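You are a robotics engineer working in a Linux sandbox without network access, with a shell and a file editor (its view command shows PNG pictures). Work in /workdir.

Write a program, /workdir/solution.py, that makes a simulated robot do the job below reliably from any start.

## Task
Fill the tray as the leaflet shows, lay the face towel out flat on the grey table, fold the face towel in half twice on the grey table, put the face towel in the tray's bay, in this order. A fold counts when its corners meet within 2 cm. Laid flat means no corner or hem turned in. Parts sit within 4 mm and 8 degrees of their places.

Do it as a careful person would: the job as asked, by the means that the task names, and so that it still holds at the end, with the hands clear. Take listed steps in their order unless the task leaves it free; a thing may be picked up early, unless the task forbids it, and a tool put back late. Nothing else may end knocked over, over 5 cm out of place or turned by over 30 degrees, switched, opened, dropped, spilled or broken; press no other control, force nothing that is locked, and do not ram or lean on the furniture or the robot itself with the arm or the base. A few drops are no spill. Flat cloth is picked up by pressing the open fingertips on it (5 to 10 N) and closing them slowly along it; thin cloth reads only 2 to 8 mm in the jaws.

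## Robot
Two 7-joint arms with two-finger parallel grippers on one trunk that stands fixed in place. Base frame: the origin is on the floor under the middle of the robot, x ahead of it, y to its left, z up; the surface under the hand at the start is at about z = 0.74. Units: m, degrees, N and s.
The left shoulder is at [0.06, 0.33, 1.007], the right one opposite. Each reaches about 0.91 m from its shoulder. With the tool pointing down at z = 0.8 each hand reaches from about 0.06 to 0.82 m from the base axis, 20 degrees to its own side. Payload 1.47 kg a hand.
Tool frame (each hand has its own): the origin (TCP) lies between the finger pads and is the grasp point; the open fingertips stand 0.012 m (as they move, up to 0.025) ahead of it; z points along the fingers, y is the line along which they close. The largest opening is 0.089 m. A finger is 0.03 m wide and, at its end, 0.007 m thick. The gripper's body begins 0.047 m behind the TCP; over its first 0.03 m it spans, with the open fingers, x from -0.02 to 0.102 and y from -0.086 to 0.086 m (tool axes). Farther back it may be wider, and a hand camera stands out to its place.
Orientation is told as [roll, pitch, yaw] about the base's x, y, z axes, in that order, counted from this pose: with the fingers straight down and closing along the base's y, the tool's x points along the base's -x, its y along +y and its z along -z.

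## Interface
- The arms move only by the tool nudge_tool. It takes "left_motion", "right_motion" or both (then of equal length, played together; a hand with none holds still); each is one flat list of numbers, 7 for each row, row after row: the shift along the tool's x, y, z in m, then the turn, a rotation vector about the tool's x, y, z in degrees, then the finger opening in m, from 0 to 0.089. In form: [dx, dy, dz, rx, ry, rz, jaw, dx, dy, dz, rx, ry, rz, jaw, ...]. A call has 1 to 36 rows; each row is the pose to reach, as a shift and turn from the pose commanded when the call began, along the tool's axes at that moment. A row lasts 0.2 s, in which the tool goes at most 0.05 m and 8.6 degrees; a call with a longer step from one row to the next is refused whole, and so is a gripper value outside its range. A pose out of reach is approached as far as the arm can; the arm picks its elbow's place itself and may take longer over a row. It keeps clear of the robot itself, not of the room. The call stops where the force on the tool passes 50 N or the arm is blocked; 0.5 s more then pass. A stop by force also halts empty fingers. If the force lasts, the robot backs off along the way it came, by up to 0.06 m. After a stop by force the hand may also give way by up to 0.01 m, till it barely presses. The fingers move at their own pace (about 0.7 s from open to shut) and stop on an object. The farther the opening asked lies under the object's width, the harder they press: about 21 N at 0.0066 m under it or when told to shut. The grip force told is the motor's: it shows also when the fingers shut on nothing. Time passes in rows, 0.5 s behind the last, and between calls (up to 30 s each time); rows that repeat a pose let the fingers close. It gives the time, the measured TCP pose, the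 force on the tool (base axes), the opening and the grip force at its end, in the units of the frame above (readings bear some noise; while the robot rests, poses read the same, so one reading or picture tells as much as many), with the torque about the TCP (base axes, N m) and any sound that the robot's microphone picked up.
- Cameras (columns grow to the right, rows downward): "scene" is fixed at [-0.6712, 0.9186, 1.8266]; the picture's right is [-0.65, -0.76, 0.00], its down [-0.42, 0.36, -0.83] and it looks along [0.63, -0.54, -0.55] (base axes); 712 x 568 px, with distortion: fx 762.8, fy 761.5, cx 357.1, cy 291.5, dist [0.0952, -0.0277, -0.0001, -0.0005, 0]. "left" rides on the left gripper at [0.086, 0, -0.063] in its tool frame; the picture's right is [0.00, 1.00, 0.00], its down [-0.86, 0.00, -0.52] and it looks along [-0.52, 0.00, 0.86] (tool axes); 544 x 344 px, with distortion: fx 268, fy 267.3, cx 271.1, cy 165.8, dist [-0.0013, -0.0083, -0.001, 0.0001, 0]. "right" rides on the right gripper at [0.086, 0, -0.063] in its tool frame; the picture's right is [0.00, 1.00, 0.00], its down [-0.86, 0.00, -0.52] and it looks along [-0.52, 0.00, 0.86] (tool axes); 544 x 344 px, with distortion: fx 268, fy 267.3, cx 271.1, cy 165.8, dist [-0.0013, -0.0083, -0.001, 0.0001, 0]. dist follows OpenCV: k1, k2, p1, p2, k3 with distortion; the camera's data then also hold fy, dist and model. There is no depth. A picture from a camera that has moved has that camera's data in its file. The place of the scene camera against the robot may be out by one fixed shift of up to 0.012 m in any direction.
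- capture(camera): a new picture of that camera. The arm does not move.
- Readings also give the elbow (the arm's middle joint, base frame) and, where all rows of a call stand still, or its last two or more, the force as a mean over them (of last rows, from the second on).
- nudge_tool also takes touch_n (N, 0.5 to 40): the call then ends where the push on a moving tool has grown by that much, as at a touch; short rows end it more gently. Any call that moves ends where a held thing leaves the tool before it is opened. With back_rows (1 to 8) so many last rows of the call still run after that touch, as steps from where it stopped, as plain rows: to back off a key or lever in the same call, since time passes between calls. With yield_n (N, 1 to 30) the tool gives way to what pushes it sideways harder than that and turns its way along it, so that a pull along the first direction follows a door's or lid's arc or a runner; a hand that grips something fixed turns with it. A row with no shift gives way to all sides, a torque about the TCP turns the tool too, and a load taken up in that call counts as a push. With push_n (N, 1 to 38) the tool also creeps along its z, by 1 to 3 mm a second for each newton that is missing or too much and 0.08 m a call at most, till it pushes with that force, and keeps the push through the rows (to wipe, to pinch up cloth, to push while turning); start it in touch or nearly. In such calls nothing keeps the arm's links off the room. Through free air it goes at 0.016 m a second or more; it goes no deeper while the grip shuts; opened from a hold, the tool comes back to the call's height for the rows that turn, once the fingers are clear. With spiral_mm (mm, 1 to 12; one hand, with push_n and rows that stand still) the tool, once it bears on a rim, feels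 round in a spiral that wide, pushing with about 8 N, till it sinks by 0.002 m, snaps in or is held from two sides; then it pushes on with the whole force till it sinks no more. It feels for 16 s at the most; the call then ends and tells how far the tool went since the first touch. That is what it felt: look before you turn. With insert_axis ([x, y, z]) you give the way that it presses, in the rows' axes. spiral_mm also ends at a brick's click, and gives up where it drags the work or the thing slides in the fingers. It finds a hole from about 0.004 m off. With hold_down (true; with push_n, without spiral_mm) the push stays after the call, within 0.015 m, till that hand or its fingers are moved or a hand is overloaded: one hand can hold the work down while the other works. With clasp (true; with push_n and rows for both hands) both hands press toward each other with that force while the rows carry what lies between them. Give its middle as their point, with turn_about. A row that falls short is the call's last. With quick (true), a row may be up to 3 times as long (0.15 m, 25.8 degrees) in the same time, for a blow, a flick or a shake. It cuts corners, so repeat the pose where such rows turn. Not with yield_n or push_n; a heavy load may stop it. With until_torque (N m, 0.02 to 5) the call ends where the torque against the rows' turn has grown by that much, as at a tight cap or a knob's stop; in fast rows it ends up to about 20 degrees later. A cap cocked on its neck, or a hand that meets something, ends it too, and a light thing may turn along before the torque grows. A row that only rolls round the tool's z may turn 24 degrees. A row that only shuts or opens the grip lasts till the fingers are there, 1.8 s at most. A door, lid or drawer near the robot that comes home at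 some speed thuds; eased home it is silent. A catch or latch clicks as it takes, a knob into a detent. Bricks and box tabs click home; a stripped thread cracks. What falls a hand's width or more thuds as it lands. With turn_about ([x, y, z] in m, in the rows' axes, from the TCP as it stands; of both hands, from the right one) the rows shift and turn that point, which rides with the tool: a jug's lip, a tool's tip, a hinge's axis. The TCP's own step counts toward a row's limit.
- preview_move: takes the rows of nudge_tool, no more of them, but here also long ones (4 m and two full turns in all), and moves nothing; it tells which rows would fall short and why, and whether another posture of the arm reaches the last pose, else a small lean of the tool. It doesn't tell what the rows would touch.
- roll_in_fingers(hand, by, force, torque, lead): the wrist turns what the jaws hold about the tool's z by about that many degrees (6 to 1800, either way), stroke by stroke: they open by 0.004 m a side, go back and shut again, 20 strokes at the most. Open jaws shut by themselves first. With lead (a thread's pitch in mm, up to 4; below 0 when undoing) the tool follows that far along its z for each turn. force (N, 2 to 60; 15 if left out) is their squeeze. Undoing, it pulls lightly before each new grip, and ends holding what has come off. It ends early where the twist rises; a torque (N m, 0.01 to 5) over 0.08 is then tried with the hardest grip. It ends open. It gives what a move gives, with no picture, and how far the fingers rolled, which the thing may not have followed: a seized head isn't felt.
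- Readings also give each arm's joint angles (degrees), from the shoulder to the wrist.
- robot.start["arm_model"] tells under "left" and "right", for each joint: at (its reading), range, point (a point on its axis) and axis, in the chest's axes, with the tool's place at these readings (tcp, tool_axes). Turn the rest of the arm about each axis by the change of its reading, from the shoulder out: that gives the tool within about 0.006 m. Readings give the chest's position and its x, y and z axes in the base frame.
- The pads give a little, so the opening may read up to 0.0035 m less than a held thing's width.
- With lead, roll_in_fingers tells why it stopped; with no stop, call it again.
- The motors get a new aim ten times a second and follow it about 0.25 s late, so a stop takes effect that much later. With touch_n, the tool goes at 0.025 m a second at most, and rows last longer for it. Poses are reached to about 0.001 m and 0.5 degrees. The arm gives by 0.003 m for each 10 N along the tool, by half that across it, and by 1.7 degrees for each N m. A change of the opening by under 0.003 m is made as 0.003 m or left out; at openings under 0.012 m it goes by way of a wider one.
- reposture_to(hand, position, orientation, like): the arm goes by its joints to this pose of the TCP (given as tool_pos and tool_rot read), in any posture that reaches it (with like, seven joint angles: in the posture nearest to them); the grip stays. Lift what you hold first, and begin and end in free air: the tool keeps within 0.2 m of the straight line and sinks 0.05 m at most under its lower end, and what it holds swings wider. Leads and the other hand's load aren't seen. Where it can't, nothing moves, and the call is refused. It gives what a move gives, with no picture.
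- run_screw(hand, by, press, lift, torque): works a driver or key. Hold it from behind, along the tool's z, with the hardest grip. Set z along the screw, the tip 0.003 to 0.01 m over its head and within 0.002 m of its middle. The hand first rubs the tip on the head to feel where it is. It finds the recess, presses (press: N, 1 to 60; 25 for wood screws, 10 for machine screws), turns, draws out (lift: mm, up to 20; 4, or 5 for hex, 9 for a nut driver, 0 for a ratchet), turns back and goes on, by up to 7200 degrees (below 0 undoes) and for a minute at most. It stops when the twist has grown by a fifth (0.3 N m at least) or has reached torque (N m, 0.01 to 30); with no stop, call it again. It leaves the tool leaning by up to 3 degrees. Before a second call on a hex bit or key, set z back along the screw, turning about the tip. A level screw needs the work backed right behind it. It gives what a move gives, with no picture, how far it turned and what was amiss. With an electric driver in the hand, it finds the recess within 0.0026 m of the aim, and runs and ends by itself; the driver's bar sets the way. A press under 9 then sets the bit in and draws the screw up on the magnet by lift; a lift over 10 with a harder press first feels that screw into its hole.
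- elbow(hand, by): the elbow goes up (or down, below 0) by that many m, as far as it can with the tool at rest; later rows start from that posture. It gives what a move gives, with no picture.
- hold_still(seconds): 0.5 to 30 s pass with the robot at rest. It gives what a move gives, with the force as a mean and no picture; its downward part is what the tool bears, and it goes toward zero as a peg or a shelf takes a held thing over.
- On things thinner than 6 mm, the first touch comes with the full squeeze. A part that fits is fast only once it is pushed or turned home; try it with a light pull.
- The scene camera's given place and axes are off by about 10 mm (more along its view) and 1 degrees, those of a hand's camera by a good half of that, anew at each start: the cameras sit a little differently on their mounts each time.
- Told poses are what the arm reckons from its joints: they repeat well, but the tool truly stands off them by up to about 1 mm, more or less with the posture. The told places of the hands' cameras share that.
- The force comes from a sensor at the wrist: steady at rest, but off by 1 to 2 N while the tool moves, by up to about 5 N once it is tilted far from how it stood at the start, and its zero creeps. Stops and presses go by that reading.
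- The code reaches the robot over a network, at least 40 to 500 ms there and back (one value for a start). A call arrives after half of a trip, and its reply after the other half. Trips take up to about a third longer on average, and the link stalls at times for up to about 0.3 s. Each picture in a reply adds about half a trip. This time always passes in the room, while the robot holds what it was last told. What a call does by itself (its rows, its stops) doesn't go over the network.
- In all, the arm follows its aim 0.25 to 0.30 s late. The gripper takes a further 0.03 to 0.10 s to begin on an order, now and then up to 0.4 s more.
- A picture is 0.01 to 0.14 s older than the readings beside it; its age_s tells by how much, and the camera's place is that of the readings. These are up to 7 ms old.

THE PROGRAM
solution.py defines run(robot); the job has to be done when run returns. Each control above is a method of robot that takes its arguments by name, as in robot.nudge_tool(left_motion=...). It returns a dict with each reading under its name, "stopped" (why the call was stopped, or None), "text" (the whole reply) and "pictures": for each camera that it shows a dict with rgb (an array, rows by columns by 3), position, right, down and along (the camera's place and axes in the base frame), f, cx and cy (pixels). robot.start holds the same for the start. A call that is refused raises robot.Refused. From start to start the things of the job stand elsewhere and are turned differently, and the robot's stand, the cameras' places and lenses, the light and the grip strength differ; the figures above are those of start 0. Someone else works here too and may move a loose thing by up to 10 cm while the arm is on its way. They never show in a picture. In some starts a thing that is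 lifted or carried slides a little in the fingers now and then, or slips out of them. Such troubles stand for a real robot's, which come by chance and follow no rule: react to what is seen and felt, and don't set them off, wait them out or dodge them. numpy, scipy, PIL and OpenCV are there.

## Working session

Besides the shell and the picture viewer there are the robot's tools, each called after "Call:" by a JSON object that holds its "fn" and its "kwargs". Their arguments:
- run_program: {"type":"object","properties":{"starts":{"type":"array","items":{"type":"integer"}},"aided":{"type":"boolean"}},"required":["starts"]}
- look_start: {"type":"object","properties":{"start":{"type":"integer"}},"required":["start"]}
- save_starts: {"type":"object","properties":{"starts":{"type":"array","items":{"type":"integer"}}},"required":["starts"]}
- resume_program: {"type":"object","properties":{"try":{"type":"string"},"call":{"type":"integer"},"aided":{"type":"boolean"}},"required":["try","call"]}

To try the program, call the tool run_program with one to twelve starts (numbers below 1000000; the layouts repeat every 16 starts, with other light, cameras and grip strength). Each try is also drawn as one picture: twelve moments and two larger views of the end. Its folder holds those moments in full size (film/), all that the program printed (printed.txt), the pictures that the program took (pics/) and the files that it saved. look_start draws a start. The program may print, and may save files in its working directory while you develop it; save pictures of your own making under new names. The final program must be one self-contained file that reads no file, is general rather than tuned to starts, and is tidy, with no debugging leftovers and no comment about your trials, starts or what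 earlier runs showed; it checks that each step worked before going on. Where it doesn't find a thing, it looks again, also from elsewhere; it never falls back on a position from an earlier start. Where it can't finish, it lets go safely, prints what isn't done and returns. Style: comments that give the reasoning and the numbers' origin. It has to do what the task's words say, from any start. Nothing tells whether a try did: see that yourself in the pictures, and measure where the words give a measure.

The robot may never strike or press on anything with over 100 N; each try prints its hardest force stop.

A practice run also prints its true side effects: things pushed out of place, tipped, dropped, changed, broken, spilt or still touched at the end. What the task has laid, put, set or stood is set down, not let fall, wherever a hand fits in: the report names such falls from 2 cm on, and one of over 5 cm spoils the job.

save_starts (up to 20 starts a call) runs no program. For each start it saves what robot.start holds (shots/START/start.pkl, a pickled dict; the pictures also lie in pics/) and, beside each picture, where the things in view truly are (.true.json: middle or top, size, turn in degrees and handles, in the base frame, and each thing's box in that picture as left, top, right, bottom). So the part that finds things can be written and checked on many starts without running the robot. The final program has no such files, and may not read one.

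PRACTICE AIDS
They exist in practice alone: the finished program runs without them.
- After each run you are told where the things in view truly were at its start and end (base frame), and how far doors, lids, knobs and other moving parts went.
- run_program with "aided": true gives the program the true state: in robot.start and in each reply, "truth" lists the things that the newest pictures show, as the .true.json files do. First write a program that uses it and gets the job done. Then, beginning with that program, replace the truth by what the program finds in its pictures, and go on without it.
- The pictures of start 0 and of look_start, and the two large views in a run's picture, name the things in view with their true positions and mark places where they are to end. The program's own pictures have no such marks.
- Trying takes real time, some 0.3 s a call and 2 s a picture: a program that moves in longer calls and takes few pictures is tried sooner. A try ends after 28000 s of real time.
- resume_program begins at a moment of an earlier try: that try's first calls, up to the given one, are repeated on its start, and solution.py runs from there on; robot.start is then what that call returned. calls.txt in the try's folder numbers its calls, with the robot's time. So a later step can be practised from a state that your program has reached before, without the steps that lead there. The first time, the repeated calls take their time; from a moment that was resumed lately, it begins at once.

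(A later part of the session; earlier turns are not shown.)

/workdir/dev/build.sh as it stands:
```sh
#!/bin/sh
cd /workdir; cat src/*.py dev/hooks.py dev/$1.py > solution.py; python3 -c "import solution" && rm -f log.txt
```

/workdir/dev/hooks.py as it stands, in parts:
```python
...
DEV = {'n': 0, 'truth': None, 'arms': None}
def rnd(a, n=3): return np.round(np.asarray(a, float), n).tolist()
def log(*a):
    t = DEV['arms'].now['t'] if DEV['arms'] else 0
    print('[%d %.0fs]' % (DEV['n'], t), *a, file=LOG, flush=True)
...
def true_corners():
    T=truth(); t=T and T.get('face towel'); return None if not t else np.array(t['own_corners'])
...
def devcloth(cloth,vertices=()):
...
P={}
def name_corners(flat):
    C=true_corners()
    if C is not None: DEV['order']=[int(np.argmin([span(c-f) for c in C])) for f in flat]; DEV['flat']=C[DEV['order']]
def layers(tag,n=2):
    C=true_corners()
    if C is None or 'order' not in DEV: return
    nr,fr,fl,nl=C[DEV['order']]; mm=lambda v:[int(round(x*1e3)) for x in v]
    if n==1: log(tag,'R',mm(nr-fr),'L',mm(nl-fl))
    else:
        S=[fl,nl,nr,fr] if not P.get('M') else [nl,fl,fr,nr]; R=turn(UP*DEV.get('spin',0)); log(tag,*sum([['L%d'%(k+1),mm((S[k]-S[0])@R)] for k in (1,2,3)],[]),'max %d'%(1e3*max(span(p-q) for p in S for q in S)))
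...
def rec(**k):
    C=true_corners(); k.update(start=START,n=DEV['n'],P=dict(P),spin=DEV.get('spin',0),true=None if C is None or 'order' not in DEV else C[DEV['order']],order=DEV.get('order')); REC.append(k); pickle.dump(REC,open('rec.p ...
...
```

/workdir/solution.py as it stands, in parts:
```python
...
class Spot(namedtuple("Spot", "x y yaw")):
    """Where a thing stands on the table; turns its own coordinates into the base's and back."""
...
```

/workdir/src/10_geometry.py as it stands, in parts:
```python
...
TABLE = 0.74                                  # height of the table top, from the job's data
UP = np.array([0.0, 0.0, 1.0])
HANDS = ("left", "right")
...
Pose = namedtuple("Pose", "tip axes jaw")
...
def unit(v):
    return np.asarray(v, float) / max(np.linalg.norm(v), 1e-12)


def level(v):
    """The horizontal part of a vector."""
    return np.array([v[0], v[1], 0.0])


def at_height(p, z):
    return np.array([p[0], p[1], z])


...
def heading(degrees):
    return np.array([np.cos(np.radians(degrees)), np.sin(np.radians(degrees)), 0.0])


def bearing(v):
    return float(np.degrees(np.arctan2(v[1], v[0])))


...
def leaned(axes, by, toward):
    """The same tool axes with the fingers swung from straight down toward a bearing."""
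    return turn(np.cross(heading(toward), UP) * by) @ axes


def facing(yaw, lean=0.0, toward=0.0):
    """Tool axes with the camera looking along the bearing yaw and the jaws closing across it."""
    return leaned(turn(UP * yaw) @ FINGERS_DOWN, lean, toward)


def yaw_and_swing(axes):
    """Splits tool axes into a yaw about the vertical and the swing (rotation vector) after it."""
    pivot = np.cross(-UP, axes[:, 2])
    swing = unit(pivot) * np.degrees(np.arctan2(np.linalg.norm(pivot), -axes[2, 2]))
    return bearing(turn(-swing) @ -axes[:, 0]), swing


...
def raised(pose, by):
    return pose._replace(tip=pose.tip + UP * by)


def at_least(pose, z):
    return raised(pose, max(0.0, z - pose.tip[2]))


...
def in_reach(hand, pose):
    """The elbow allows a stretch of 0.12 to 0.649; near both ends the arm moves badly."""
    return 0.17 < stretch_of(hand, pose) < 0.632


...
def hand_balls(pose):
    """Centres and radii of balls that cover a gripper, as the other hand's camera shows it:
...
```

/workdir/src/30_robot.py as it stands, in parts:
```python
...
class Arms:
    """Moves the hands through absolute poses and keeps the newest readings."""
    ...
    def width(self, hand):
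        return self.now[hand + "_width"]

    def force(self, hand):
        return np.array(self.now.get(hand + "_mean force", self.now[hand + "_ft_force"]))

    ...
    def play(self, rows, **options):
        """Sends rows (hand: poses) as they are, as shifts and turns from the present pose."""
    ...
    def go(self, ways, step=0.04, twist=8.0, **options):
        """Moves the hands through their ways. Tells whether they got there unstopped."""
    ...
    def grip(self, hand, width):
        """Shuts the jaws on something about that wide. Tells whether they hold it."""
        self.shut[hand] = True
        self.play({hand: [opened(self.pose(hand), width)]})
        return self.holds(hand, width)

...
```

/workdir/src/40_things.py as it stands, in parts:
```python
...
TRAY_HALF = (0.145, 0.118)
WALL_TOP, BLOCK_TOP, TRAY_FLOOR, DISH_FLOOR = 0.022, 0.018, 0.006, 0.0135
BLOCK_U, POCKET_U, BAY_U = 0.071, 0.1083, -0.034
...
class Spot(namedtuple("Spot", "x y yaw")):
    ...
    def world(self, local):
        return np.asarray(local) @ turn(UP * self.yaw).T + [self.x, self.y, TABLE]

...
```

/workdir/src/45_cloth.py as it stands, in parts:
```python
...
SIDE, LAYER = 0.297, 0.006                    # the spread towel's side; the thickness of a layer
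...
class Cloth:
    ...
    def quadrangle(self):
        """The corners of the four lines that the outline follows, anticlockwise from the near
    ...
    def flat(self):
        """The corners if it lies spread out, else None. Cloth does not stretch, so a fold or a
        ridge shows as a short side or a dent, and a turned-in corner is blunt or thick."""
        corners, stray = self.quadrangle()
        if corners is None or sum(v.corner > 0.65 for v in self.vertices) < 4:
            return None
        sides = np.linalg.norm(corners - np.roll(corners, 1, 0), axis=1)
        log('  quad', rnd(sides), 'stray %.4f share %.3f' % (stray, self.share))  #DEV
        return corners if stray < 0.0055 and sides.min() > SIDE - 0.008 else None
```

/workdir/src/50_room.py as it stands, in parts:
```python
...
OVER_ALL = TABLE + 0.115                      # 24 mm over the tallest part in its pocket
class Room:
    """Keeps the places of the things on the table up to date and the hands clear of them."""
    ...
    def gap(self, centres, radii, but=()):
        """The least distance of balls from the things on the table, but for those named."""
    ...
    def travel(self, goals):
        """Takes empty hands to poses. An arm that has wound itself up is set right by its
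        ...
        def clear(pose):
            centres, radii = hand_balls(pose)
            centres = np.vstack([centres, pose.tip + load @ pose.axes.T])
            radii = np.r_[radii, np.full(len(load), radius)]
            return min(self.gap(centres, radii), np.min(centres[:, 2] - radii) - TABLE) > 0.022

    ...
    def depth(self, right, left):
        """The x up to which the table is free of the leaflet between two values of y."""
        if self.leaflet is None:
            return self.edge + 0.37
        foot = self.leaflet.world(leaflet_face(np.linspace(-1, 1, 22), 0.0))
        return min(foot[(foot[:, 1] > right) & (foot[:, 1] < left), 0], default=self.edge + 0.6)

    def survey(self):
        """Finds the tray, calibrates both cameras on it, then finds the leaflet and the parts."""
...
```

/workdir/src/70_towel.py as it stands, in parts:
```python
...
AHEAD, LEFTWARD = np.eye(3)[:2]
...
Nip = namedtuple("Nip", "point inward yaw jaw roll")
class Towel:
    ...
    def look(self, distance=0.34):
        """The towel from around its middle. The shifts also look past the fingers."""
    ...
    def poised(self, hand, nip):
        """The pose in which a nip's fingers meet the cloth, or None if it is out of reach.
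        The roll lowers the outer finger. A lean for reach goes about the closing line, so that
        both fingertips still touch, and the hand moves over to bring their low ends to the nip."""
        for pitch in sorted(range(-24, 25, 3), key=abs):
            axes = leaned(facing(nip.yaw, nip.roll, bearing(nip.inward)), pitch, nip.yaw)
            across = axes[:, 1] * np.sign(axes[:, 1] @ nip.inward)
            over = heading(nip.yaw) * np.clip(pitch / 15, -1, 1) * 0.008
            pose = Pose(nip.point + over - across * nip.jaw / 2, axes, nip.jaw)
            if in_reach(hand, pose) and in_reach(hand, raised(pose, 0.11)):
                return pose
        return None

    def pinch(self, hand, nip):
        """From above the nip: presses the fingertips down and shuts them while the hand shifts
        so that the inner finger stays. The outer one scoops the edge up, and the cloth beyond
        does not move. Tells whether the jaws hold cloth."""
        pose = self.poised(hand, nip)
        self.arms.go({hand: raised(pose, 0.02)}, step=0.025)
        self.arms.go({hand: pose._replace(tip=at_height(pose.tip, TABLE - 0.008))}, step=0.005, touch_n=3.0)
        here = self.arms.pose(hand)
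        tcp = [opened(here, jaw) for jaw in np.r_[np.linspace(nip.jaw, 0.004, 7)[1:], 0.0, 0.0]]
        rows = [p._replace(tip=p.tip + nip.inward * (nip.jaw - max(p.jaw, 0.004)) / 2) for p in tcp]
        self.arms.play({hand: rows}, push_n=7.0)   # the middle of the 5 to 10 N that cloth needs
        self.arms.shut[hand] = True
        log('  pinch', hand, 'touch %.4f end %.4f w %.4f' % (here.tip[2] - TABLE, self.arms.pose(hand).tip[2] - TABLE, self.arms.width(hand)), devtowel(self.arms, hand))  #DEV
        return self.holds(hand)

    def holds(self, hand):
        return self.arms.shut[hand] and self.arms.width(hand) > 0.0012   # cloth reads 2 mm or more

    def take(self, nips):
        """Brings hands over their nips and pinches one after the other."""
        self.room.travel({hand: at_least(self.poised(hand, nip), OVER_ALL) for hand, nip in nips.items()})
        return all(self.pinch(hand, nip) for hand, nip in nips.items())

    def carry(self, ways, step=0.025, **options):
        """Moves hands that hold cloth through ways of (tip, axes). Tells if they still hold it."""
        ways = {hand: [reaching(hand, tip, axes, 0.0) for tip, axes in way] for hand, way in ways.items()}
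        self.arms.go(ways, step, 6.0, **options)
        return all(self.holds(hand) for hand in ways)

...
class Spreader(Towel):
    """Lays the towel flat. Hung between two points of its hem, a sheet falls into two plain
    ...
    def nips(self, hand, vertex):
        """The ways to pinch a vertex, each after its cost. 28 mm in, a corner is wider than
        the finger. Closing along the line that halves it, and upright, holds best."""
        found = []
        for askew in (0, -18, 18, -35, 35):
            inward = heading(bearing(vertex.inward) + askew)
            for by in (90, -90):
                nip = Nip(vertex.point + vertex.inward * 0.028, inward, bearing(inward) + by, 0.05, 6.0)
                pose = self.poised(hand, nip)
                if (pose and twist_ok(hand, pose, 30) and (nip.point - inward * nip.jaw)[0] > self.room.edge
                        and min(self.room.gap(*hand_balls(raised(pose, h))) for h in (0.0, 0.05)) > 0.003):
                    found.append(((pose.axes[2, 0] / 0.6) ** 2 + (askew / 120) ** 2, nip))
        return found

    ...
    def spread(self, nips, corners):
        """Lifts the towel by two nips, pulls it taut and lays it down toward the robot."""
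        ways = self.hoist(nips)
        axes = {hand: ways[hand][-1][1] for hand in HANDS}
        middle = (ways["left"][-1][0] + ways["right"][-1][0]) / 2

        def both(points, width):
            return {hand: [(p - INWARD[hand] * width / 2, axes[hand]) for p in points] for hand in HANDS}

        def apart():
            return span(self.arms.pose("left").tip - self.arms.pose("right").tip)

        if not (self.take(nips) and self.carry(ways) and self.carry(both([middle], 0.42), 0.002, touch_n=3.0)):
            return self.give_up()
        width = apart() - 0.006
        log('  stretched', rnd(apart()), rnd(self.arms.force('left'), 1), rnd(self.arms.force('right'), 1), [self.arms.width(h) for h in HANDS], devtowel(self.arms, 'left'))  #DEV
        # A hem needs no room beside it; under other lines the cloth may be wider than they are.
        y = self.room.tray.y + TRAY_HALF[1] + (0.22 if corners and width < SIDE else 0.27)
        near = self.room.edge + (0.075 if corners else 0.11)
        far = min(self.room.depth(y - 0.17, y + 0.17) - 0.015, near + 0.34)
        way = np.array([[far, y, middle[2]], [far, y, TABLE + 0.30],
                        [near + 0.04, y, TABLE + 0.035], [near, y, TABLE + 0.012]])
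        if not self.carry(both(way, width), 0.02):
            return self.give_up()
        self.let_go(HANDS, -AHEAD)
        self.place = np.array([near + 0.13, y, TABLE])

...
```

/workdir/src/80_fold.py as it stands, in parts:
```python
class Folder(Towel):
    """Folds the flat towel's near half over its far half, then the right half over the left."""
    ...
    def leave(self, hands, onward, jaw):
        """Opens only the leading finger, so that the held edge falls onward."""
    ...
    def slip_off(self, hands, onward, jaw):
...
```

View /workdir/tmp/m.png

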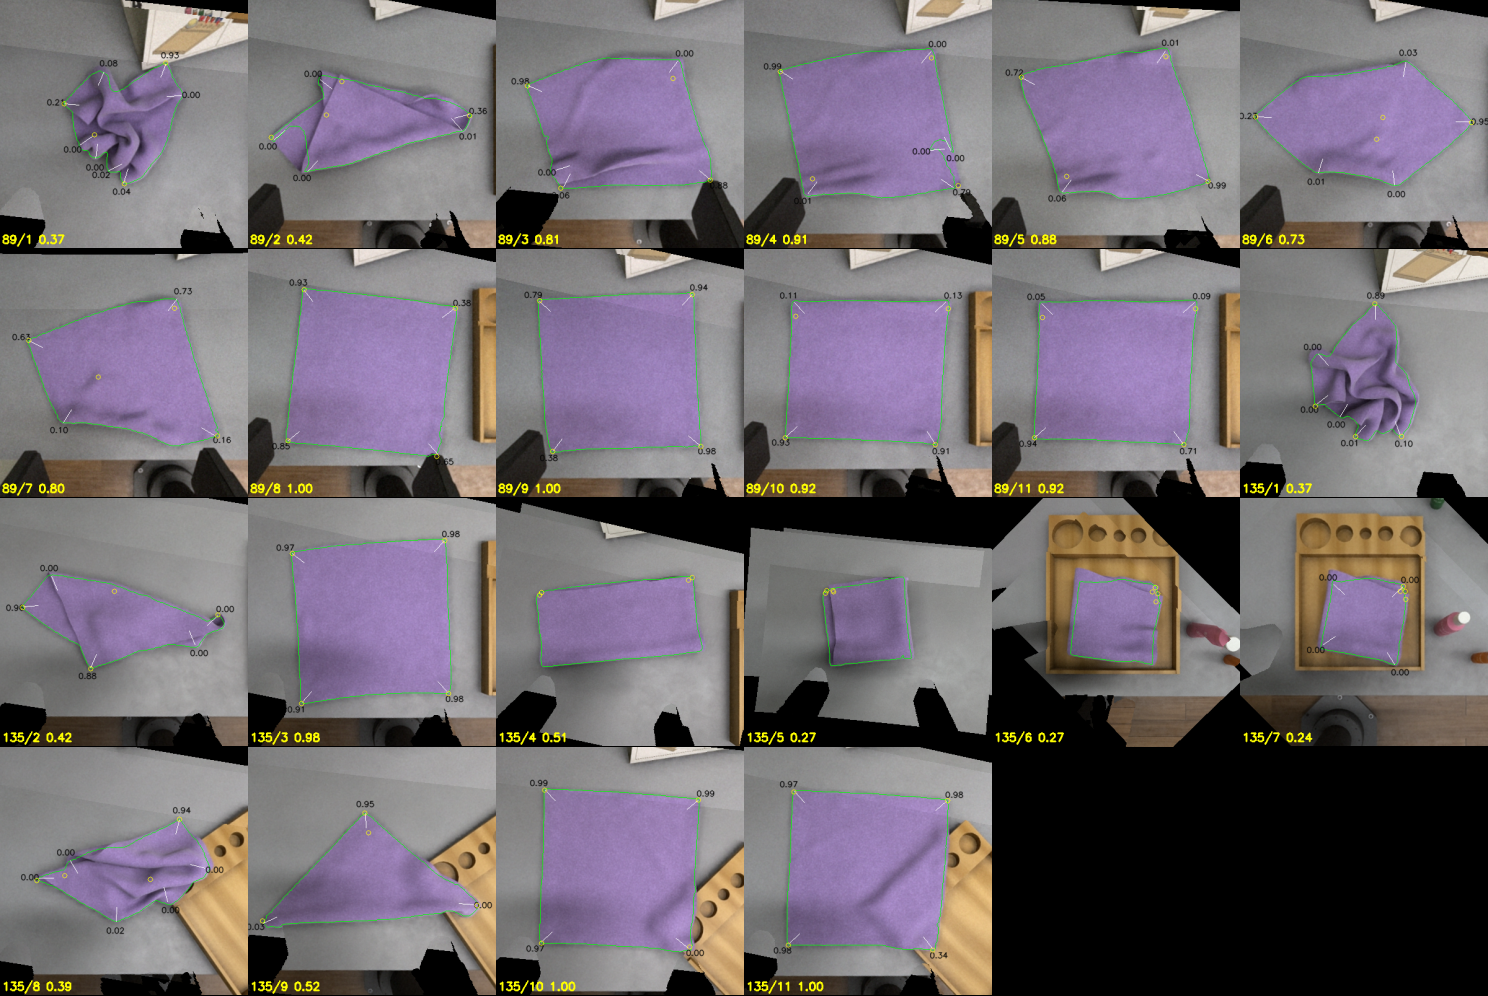

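```bash
cd /workdir; cp -r src dev/src_029; python3 - <<'E'
import re
p='src/70_towel.py'; s=open(p).read()
s=s.replace('''                        and min(self.room.gap(*hand_balls(raised(pose, h))) for h in (0.0, 0.05)) > 0.003):''','''                        and self.clear(pose)):''')
s=s.replace('''    def pinch(self, hand, nip):''','''    def clear(self, pose):
        """Whether the hand has room to come down at a pose, as far as the fingers may sink."""
        low = pose._replace(tip=at_height(pose.tip, TABLE + TRAY_FLOOR))
        return min(self.room.gap(*hand_balls(raised(low, h))) for h in (0.0, 0.03, 0.06)) > 0.003

    def pinch(self, hand, nip):''')
s=s.replace('''        way = np.array([[far, y, middle[2]], [far, y, TABLE + 0.30],
                        [near + 0.04, y, TABLE + 0.035], [near, y, TABLE + 0.012]])''','''        # The lower hem touches at a height of 0.28. Coming in flat there makes it trail behind.
        way = np.array([[far, y, middle[2]], [far, y, TABLE + 0.295], [far - 0.06, y, TABLE + 0.26],
                        [near + 0.04, y, TABLE + 0.035], [near, y, TABLE + 0.012]])''')
open(p,'w').write(s)
p='src/45_cloth.py'; s=open(p).read()
s=s.replace("sum(v.corner > 0.65 for v in self.vertices) < 4","sum(v.corner > 0.3 for v in self.vertices) < 4")
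s=s.replace("stray < 0.0055 and","stray < 0.007 and")
open(p,'w').write(s)
E
cat > dev/g4.py <<'E'
ARCS=[((.03,.03),(.12,.06),(.3,.08),(.5,.08),(.7,.05),(.85,.018),(.92,.006),(1,0)),
      ((.03,.03),(.12,.06),(.3,.085),(.5,.09),(.7,.068),(.85,.035),(.94,.014),(1,0)),
      ((.03,.03),(.12,.06),(.3,.09),(.5,.10),(.7,.085),(.85,.055),(.94,.026),(1,0)),
      ((.03,.03),(.12,.06),(.3,.095),(.5,.115),(.7,.105),(.85,.075),(.95,.04),(1,0))]
def way_of(start,end,yaw,lean,arc,up=0.0):
    return [(at_height(start+f*(end-start),end[2]+r*(1+up)),facing(yaw,lean*min(1,f/.7),bearing(start-end))) for f,r in ARCS[arc]]
def TC(): return true_corners()[DEV['order']]
mm=lambda v:np.round(np.asarray(v)*1e3).astype(int).tolist()
def trials(F,tag,hands,bottom,top,onward,endof,lean,arcs,up=0.0):
    a=F.arms; yaw={h:yaw_and_swing(a.pose(h).axes)[0] for h in hands}
    for i,arc in enumerate(arcs):
        B0=TC(); st={h:a.pose(h).tip for h in hands}; ends={h:endof(h,B0[bottom[h]]) for h in hands}
        W={h:way_of(st[h],ends[h],yaw[h],lean,arc,up) for h in hands}; out=[]
        for part in (slice(0,4),slice(4,5),slice(5,6),slice(6,8)):
            if not F.carry({h:W[h][part] for h in hands},.018): return False
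            out.append([mm((TC()[bottom[h]]-B0[bottom[h]])@onward) for h in hands])
        log(tag,'try',i,'arc',arc,'drag',out,'hem-hand',[mm((TC()[bottom[h]]-a.pose(h).tip)@onward) for h in hands])
        if i==len(arcs)-1: return True
        back={h:way_of(st[h]-onward*.01,ends[h],yaw[h],lean,1,up)[-2::-2]+[(at_height(st[h]-onward*.012,TABLE+.012),facing(yaw[h]))] for h in hands}
        if not F.carry(back,.025): return False
def rolling(F,hand,point,inward,yaw,jaw,rise):
    a=F.arms
    def pose(j,pitch,z0):
        roll=np.degrees(np.arcsin(min(rise/max(j,1e-3),.68)))
        axes=leaned(facing(yaw,roll,bearing(inward)),pitch,yaw); across=axes[:,1]*np.sign(axes[:,1]@inward)
        tip=point-across*max(j,.01)/2; tip[2]=z0+(max(j,.01)/2+.007)*np.sin(np.radians(roll))
        return Pose(tip,axes,j)
    pitch=next(p for p in sorted(range(-24,25,3),key=abs) if all(in_reach(hand,raised(pose(j,p,TABLE),h)) for j in (jaw,.01) for h in (0,.11)))
    p0=pose(jaw,pitch,TABLE); F.room.travel({hand:at_least(p0,OVER_ALL)}); a.go({hand:raised(p0,.025)},step=.025)
    a.go({hand:raised(p0,-.006)},step=.005,touch_n=5.0); z0=TABLE+a.pose(hand).tip[2]-p0.tip[2]; log('  rolling touch',mm(z0-TABLE),'pitch',pitch,rnd(a.force(hand),1))
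    z0=min(z0,TABLE+.001+.015*abs(np.sin(np.radians(pitch))))
    js=[j for j in (.055,.048,.042,.036,.031,.027,.024,.021,.019,.016,.012) if j<jaw]
    a.play({hand:[pose(j,pitch,z0) for j in js]}); log('  rolled',rnd(a.force(hand),1),a.width(hand))
    a.grip(hand,.01); log('  gripped',a.width(hand),rnd(a.force(hand),1)); layers('  pinched'); a.look(hand)
    return F.holds(hand)
def drag_in(F,q,var):
    a=F.arms; room=F.room; first,last=q[0],q[1]; inward=np.cross(UP,unit(last-first)); depth=var['depth']
    point=(first+last)/2+inward*depth; yaw=bearing(inward)+90
    if var['rolling']:
        if not rolling(F,'left',point,inward,yaw,depth+.02,.013): return False
    elif not F.take({'left':Nip(at_height(point,TABLE+3.5*LAYER),inward,yaw,depth+.022,12.)}): return False
    layers('  pinched')
    here=a.pose('left').tip; goal=room.tray.world([BAY_U-.005,0,0]); end=goal-LEFTWARD*(.078-depth); wall=room.tray.y+TRAY_HALF[1]; h=var['high']; lean=var['lean']
    pts=[(here-inward*.01,.03,yaw),(np.array([end[0]+.02,here[1]-.07,0]),.035,yaw-20),(np.array([end[0]-.005,wall+.085,0]),h,175),(np.array([end[0],wall-.02,0]),h,180),(np.array([end[0],wall-.08,0]),.04,180),(end,.024,180)]
    W=[(at_height(p,TABLE+z),facing(y,lean,y-90)) for p,z,y in pts]
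    if not F.carry({'left':W[:3]},.012): return False
    layers('  before wall'); a.look('left')
    if not F.carry({'left':W[3:]},.012): return False
    layers('  in bay'); DEV['spin']=90-bearing(inward)
    F.slip_off(['left'],-LEFTWARD,.04) if lean>20 else F.leave(['left'],-LEFTWARD,.055)
    F.place=goal; return True
def corner_in(F,q,var):
    a=F.arms; room=F.room; inward=unit(level(q.mean(0)-q[2])); depth=var['depth']; point=q[2]+inward*depth; yaw=bearing(inward)-90
    if not rolling(F,'left',point,inward,yaw,depth+.018,.013): return False
    here=a.pose('left').tip; out=heading(135); goal=room.tray.world([BAY_U,-.005,0]); end=goal+out*(.106-depth+.005); yaw2=225
    W=[(at_height(here+inward*.01,TABLE+.05),facing(yaw,35,bearing(inward))),(at_height(here+inward*.08,TABLE+.15),facing(yaw,10,bearing(inward))),(at_height(here+inward*.12,TABLE+.23),facing(yaw)),(at_height(end-out*.175,TABLE+.24),facing(yaw2))]
    if not F.carry({'left':W},.02): return False
    layers('  hang'); a.look('left')
    W=[(at_height(end-out*b,TABLE+z),facing(yaw2,l,-45)) for b,z,l in ((.175,.19,0),(.14,.165,5),(.08,.11,20),(.025,.045,33),(0,.02,33))]
    if not F.carry({'left':W},.012): return False
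    DEV['spin']=-45-bearing(inward); layers('  in bay')
    F.slip_off(['left'],out,.035); F.place=goal; return True
def fold1(F,flat,arcs):
    nr,fr,fl,nl=flat; ahead,left=unit(fl+fr-nl-nr),unit(fl-fr); d=.024; side={'left':-1,'right':1}
    if not F.take({h:Nip(n+ahead*d+left*side[h]*.018,ahead,bearing(ahead)-90*side[h],d+.018,6.) for h,n in (('left',nl),('right',nr))}): return False
    if not trials(F,'F1',HANDS,{'left':2,'right':1},None,ahead,lambda h,b:at_height(b-ahead*(d+P['short1'])+left*(side[h]*.018+.003),TABLE+.015),P['lean1'],arcs,.15): return False
    layers('  end1',1); T=[F.arms.pose(h).tip for h in HANDS]
    F.slip_off(HANDS,ahead,.035) if P['lean1'] else F.leave(HANDS,ahead,.045)
    log('  landed',mm((TC()[3]-T[0])@ahead),mm((TC()[0]-T[1])@ahead),'hem',mm((TC()[2]-T[0])@ahead),mm((TC()[1]-T[1])@ahead))
    F.place=flat.mean(0)+ahead*SIDE/4; return True
def fold2(F,half,arcs):
    nr,fr,fl,nl=half; left=unit(fl-fr); ahead=np.cross(left,UP); d=.036; start=fr-ahead*.04
    if not F.take({'left':Nip(start+left*d+UP*LAYER,left,bearing(ahead)+180,d+.02,10.)}): return False
    if not trials(F,'F2',['left'],{'left':2},None,left,lambda h,b:at_height(b-ahead*.04-left*(d+P['short2']),TABLE+.024),50,arcs): return False
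    T=F.arms.pose('left').tip; F.slip_off(['left'],left,.035); log('  landed L4',mm((TC()[1]-T)@left),'L3',mm((TC()[0]-T)@left),'L1',mm((TC()[2]-T)@left))
    F.place=half.mean(0)+left*SIDE/4; return True
PLAN=[1,2,3,4,5,6,7,8,9,10,11,12]
def run(robot):
    a=Arms(robot); DEV['truth']=robot.start.get('truth'); room=Room(a); room.survey(); S=Spreader(room); F=Folder(room); k=START//16-13
    P.update(cap=330,short1=-.004,short2=-.010,lean1=(0,35)[k%2]); var=[dict(T=1,rolling=0,depth=.042,high=.055,lean=12),dict(T=2,depth=.042),dict(T=1,rolling=1,depth=.04,high=.055,lean=35)][k%3]
    try:
        flat=S.run(); name_corners(flat); log('CYCLE',P,var); r=k//3
        if not fold1(F,flat,[(r+j)%3 for j in range(3)]): return log('FAIL1')
        c=F.look(.26); devcloth(c); layers('FOLD1',1); half,stray=c.quadrangle(); rec(stage=1,quad=half,stray=stray)
        if not fold2(F,half,[(k+j)%4 for j in range(4)]): return log('FAIL2')
        c=F.look(.22); devcloth(c); layers('FOLD2'); q,stray=c.quadrangle(); rec(stage=2,quad=q,stray=stray)
        if not (drag_in if var['T']==1 else corner_in)(F,q,var): return log('FAIL3')
        c=F.look(.22); devcloth(c); layers('STOW'); q,stray=c.quadrangle(); rec(stage=3,quad=q,stray=stray)
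    except Unfinished as e: log('UNFINISHED',e)
CAP=1
E
sh dev/build.sh g4; python3 -c "print([16*(13+k)+l for k,l in enumerate([0,1,2,3,4,5,7,8,10,11,13,15])])"
```

```text
[208, 225, 242, 259, 276, 293, 311, 328, 346, 363, 381, 399]
```

```bash
cd /workdir; cat > dev/mock.py <<'E'
import numpy as np
from scipy.spatial.transform import Rotation as R
FD=np.diag([-1.,1,-1])
class Mock:
    class Refused(Exception): pass
    def __init__(s):
        s.p={'left':np.array([.43,.15,1.03]),'right':np.array([.47,-.3,1.03])}; s.A={h:FD.copy() for h in s.p}; s.w={h:.089 for h in s.p}; s.t=0; s.start=s.reply()
    def reply(s):
        r={'t':s.t,'stopped':None,'text':''}
        for h in s.p:
            sh=np.array([.06,.33 if h=='left' else -.33]); b=np.degrees(np.arctan2(*(s.p[h][:2]-sh)[::-1])); x=-s.A[h][:,0]; yaw=np.degrees(np.arctan2(x[1],x[0]))
            j=((yaw-b)%360-180)*(1 if h=='left' else -1)
            r.update({h+'_tool_pos':s.p[h].copy(),h+'_tool_rot':R.from_matrix(s.A[h]@FD).as_euler('xyz',degrees=True),h+'_width':s.w[h],h+'_ft_force':[0,0,0],h+'_joint angles':[0,0,0,0,0,0,j]})
        return r
    def nudge_tool(s,**k):
        for h in s.p:
            if h+'_motion' in k:
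                rows=np.array(k[h+'_motion']).reshape(-1,7); assert len(rows)<=36; prev=np.zeros(7)
                for r in rows:
                    d=np.linalg.norm(r[:3]-prev[:3]); a=np.degrees((R.from_rotvec(prev[3:6],degrees=True).inv()*R.from_rotvec(r[3:6],degrees=True)).magnitude())
                    if d>.05 or a>8.6: raise s.Refused('row %.3f %.1f'%(d,a))
                    prev=r
                s.p[h]=s.p[h]+s.A[h]@r[:3]; s.A[h]=s.A[h]@R.from_rotvec(r[3:6],degrees=True).as_matrix(); s.w[h]=max(r[6],.008); n=len(rows)
        s.t+=.2*n+.8; return s.reply()
    def reposture_to(s,hand,position,orientation,like): s.p[hand]=np.array(position); s.A[hand]=R.from_euler('xyz',orientation,degrees=True).as_matrix()@FD; print('reposture'); return s.reply()
E
cat > tmp/dry.py <<'E'
import sys; sys.path[:0]=['/workdir','/workdir/dev']
from mock import Mock
import solution as s
from solution import *
s.LOG=sys.stdout
for tray,edge in ((Spot(.545,-.166,0),.35),(Spot(.395,-.066,0),.2),(Spot(.595,-.266,0),.4)):
  a=Arms(Mock()); a.look=lambda h:None; room=Room(a); room.tray=tray; room.edge=edge; F=Folder(room); y=tray.y+.338; x=edge+.05
  flat=np.array([[x,y-.15,.743],[x+.3,y-.15,.743],[x+.3,y+.15,.743],[x,y+.15,.743]]); DEV['truth']=[{'name':'face towel','own_corners':flat}]; name_corners(flat)
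  P.update(short1=-.004,short2=-.01,lean1=35)
  print(fold1(F,flat,[0,1,2])); half=flat.copy(); half[[0,3],0]+=.15; print(fold2(F,half,[0,3])); q=half.copy(); q[[0,1],1]+=.15
  for v in [dict(T=1,rolling=0,depth=.042,high=.055,lean=12),dict(T=2,depth=.042),dict(T=1,rolling=1,depth=.04,high=.055,lean=35)]:
    print(v,(drag_in if v['T']==1 else corner_in)(F,q,v))
E
cd tmp; python3 dry.py 2>&1 | grep -v "try\|L2" | cut -c1-150 | tail -70
```

```text
[4 10s]   pinch left touch -0.0080 end -0.0087 w 0.0080 corner3 [-22.0, 18.0, 12.0]
[7 16s]   pinch right touch -0.0080 end -0.0087 w 0.0080 corner0 [-22.0, -18.0, 12.0]
[21 49s]   end1 R [-300, 0, 0] L [-300, 0, 0]
[23 54s]   landed -280 -280 hem 20 20
True
[27 64s]   pinch left touch -0.0080 end -0.0108 w 0.0080 corner1 [40.0, -35.0, 14.0]
[38 90s]   landed L4 -274 L3 -274 L1 26
True
[42 99s]   pinch left touch -0.0080 end -0.0125 w 0.0080 corner2 [75.0, 108.0, 15.0]
{'T': 1, 'rolling': 0, 'depth': 0.042, 'high': 0.055, 'lean': 12} True
Traceback (most recent call last):
  File "/workdir/tmp/dry.py", line 12, in <module>
    print(v,(drag_in if v['T']==1 else corner_in)(F,q,v))
            ~~~~~~~~~~~~~~~~~~~~~~~~~~~~~~~~~~~~~^^^^^^^
  File "/workdir/solution.py", line 1749, in corner_in
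    if not rolling(F,'left',point,inward,yaw,depth+.018,.013): return False
           ~~~~~~~^^^^^^^^^^^^^^^^^^^^^^^^^^^^^^^^^^^^^^^^^^^
  File "/workdir/solution.py", line 1723, in rolling
    pitch=next(p for p in sorted(range(-24,25,3),key=abs) if all(in_reach(hand,raised(pose(j,p,TABLE),h)) for j in (jaw,.01) for h in (0,.11)))
StopIteration
```

```bash
cd /workdir; grep -h -o "" /dev/null; for d in runs/*; do s=${d##*start}; l=$(grep -m1 -o "tray \[.*\] edge [0-9.]* leaflet \[[^]]*\]" $d/log.txt 2>/dev/null); [ -n "$l" ] && echo "$((s%16)) $l"; done | sort -n -u -k1,1 | cut -c1-110
```

```text
0 tray [0.395, -0.118, 0.095] edge 0.1990076694499207 leaflet [0.628, 0.163, 4.0]
1 tray [0.444, -0.116, 0.143] edge 0.2507138080885426 leaflet [0.707, 0.151, -7.0]
2 tray [0.495, -0.216, 0.052] edge 0.2996957475357832 leaflet [0.705, 0.025, -6.0]
3 tray [0.496, -0.116, -0.162] edge 0.29907414645521685 leaflet [0.763, 0.008, 5.0]
4 tray [0.444, -0.166, 0.117] edge 0.24916332409701258 leaflet [0.684, 0.055, -4.0]
6 tray [0.594, -0.066, 0.085] edge 0.4015333057943832 leaflet [0.804, 0.141, 0.0]
7 tray [0.544, -0.166, 0.07] edge 0.34988637191665795 leaflet [0.821, -0.015, 8.0]
9 tray [0.543, -0.166, 0.038] edge 0.35045971577740587 leaflet [0.79, -0.015, 17.0]
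12 tray [0.444, -0.267, -0.033] edge 0.24888271454889488 leaflet [0.688, -0.086, 8.0]
14 tray [0.445, -0.166, -0.11] edge 0.24939839441132472 leaflet [0.652, 0.082, -2.0]
15 tray [0.543, -0.067, -0.009] edge 0.35147435759044143 leaflet [0.816, 0.117, -10.0]
```

```bash
cd /workdir; sed -i 's/for tray,edge in .*/for tray,edge in ((Spot(.445,-.166,0),.25),(Spot(.395,-.066,0),.2),(Spot(.595,-.066,0),.4)):/; s/    print(v,(drag_in/    if v["T"]==1 or edge<.3: print(v,(drag_in/' tmp/dry.py; cd tmp; python3 dry.py 2>&1 | grep -v "try\|L2\|pinch\|land" | cut -c1-150 | tail -50; python3 -c "print([16*(13+k)+l for k,l in enumerate([2,0,3,7,1,6,9,4,15,14,12,5])])"
```

```text
[21 50s]   end1 R [-300, 0, 0] L [-300, 0, 0]
True
True
{'T': 1, 'rolling': 0, 'depth': 0.042, 'high': 0.055, 'lean': 12} True
[49 123s]   rolling touch -6 pitch 0 [0.0, 0.0, 0.0]
[50 126s]   rolled [0.0, 0.0, 0.0] 0.012
[51 127s]   gripped 0.008 [0.0, 0.0, 0.0]
{'T': 2, 'depth': 0.042} True
[59 155s]   rolling touch -6 pitch 0 [0.0, 0.0, 0.0]
[60 158s]   rolled [0.0, 0.0, 0.0] 0.012
[61 159s]   gripped 0.008 [0.0, 0.0, 0.0]
{'T': 1, 'rolling': 1, 'depth': 0.04, 'high': 0.055, 'lean': 35} True
Traceback (most recent call last):
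  File "/workdir/tmp/dry.py", line 10, in <module>
    print(fold1(F,flat,[0,1,2])); half=flat.copy(); half[[0,3],0]+=.15; print(fold2(F,half,[0,3])); q=half.copy(); q[[0,1],1]+=.15
          ~~~~~^^^^^^^^^^^^^^^^
  File "/workdir/solution.py", line 1760, in fold1
    if not F.take({h:Nip(n+ahead*d+left*side[h]*.018,ahead,bearing(ahead)-90*side[h],d+.018,6.) for h,n in (('left',nl),('right',nr))}): return False
           ~~~~~~^^^^^^^^^^^^^^^^^^^^^^^^^^^^^^^^^^^^^^^^^^^^^^^^^^^^^^^^^^^^^^^^^^^^^^^^^^^^^^^^^^^^^^^^^^^^^^^^^^^^^^^^^^^^^^^^^^^^^^
  File "/workdir/solution.py", line 1304, in take
    self.room.travel({hand: at_least(self.poised(hand, nip), OVER_ALL) for hand, nip in nips.items()})
                            ~~~~~~~~^^^^^^^^^^^^^^^^^^^^^^^^^^^^^^^^^^
  File "/workdir/solution.py", line 109, in at_least
    return raised(pose, max(0.0, z - pose.tip[2]))
                                     ^^^^^^^^
AttributeError: 'NoneType' object has no attribute 'tip'
[210, 224, 243, 263, 273, 294, 313, 324, 351, 366, 380, 389]
```

```bash
cd /workdir; python3 - <<'E'
p='src/70_towel.py'; s=open(p).read()
s=s.replace('''        near = self.room.edge + (0.075 if corners else 0.11)
        far = min(self.room.depth(y - 0.17, y + 0.17) - 0.015, near + 0.34)
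''','''        depth = self.room.depth(y - 0.17, y + 0.17)
        near = max(self.room.edge + (0.075 if corners else 0.11), min(0.36, depth - 0.315))
        far = min(depth - 0.015, near + 0.34)
''')
s=s.replace("for pitch in sorted(range(-24, 25, 3), key=abs):","for pitch in sorted(range(-30, 31, 3), key=abs):")
open(p,'w').write(s)
E
sed -i 's/lean1=(0,35)\[k%2\]/lean1=0/' dev/g4.py; sed -i 's/x=edge+.05/x=max(edge+.05,.275)/; s/lean1=35/lean1=0/' tmp/dry.py; sh dev/build.sh g4; cd tmp; python3 dry.py 2>&1 | grep -v "try\|L2\|pinch\|land\|roll.*\[\|gripp" | cut -c1-150 | tail -50
```

```text
[21 49s]   end1 R [-300, 0, 0] L [-300, 0, 0]
True
True
{'T': 1, 'rolling': 0, 'depth': 0.042, 'high': 0.055, 'lean': 12} True
{'T': 2, 'depth': 0.042} True
{'T': 1, 'rolling': 1, 'depth': 0.04, 'high': 0.055, 'lean': 35} True
[86 49s]   end1 R [-300, 0, 0] L [-300, 0, 0]
True
True
{'T': 1, 'rolling': 0, 'depth': 0.042, 'high': 0.055, 'lean': 12} True
{'T': 2, 'depth': 0.042} True
{'T': 1, 'rolling': 1, 'depth': 0.04, 'high': 0.055, 'lean': 35} True
[151 49s]   end1 R [-300, 0, 0] L [-300, 0, 0]
True
True
{'T': 1, 'rolling': 0, 'depth': 0.042, 'high': 0.055, 'lean': 12} True
{'T': 1, 'rolling': 1, 'depth': 0.04, 'high': 0.055, 'lean': 35} True
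```

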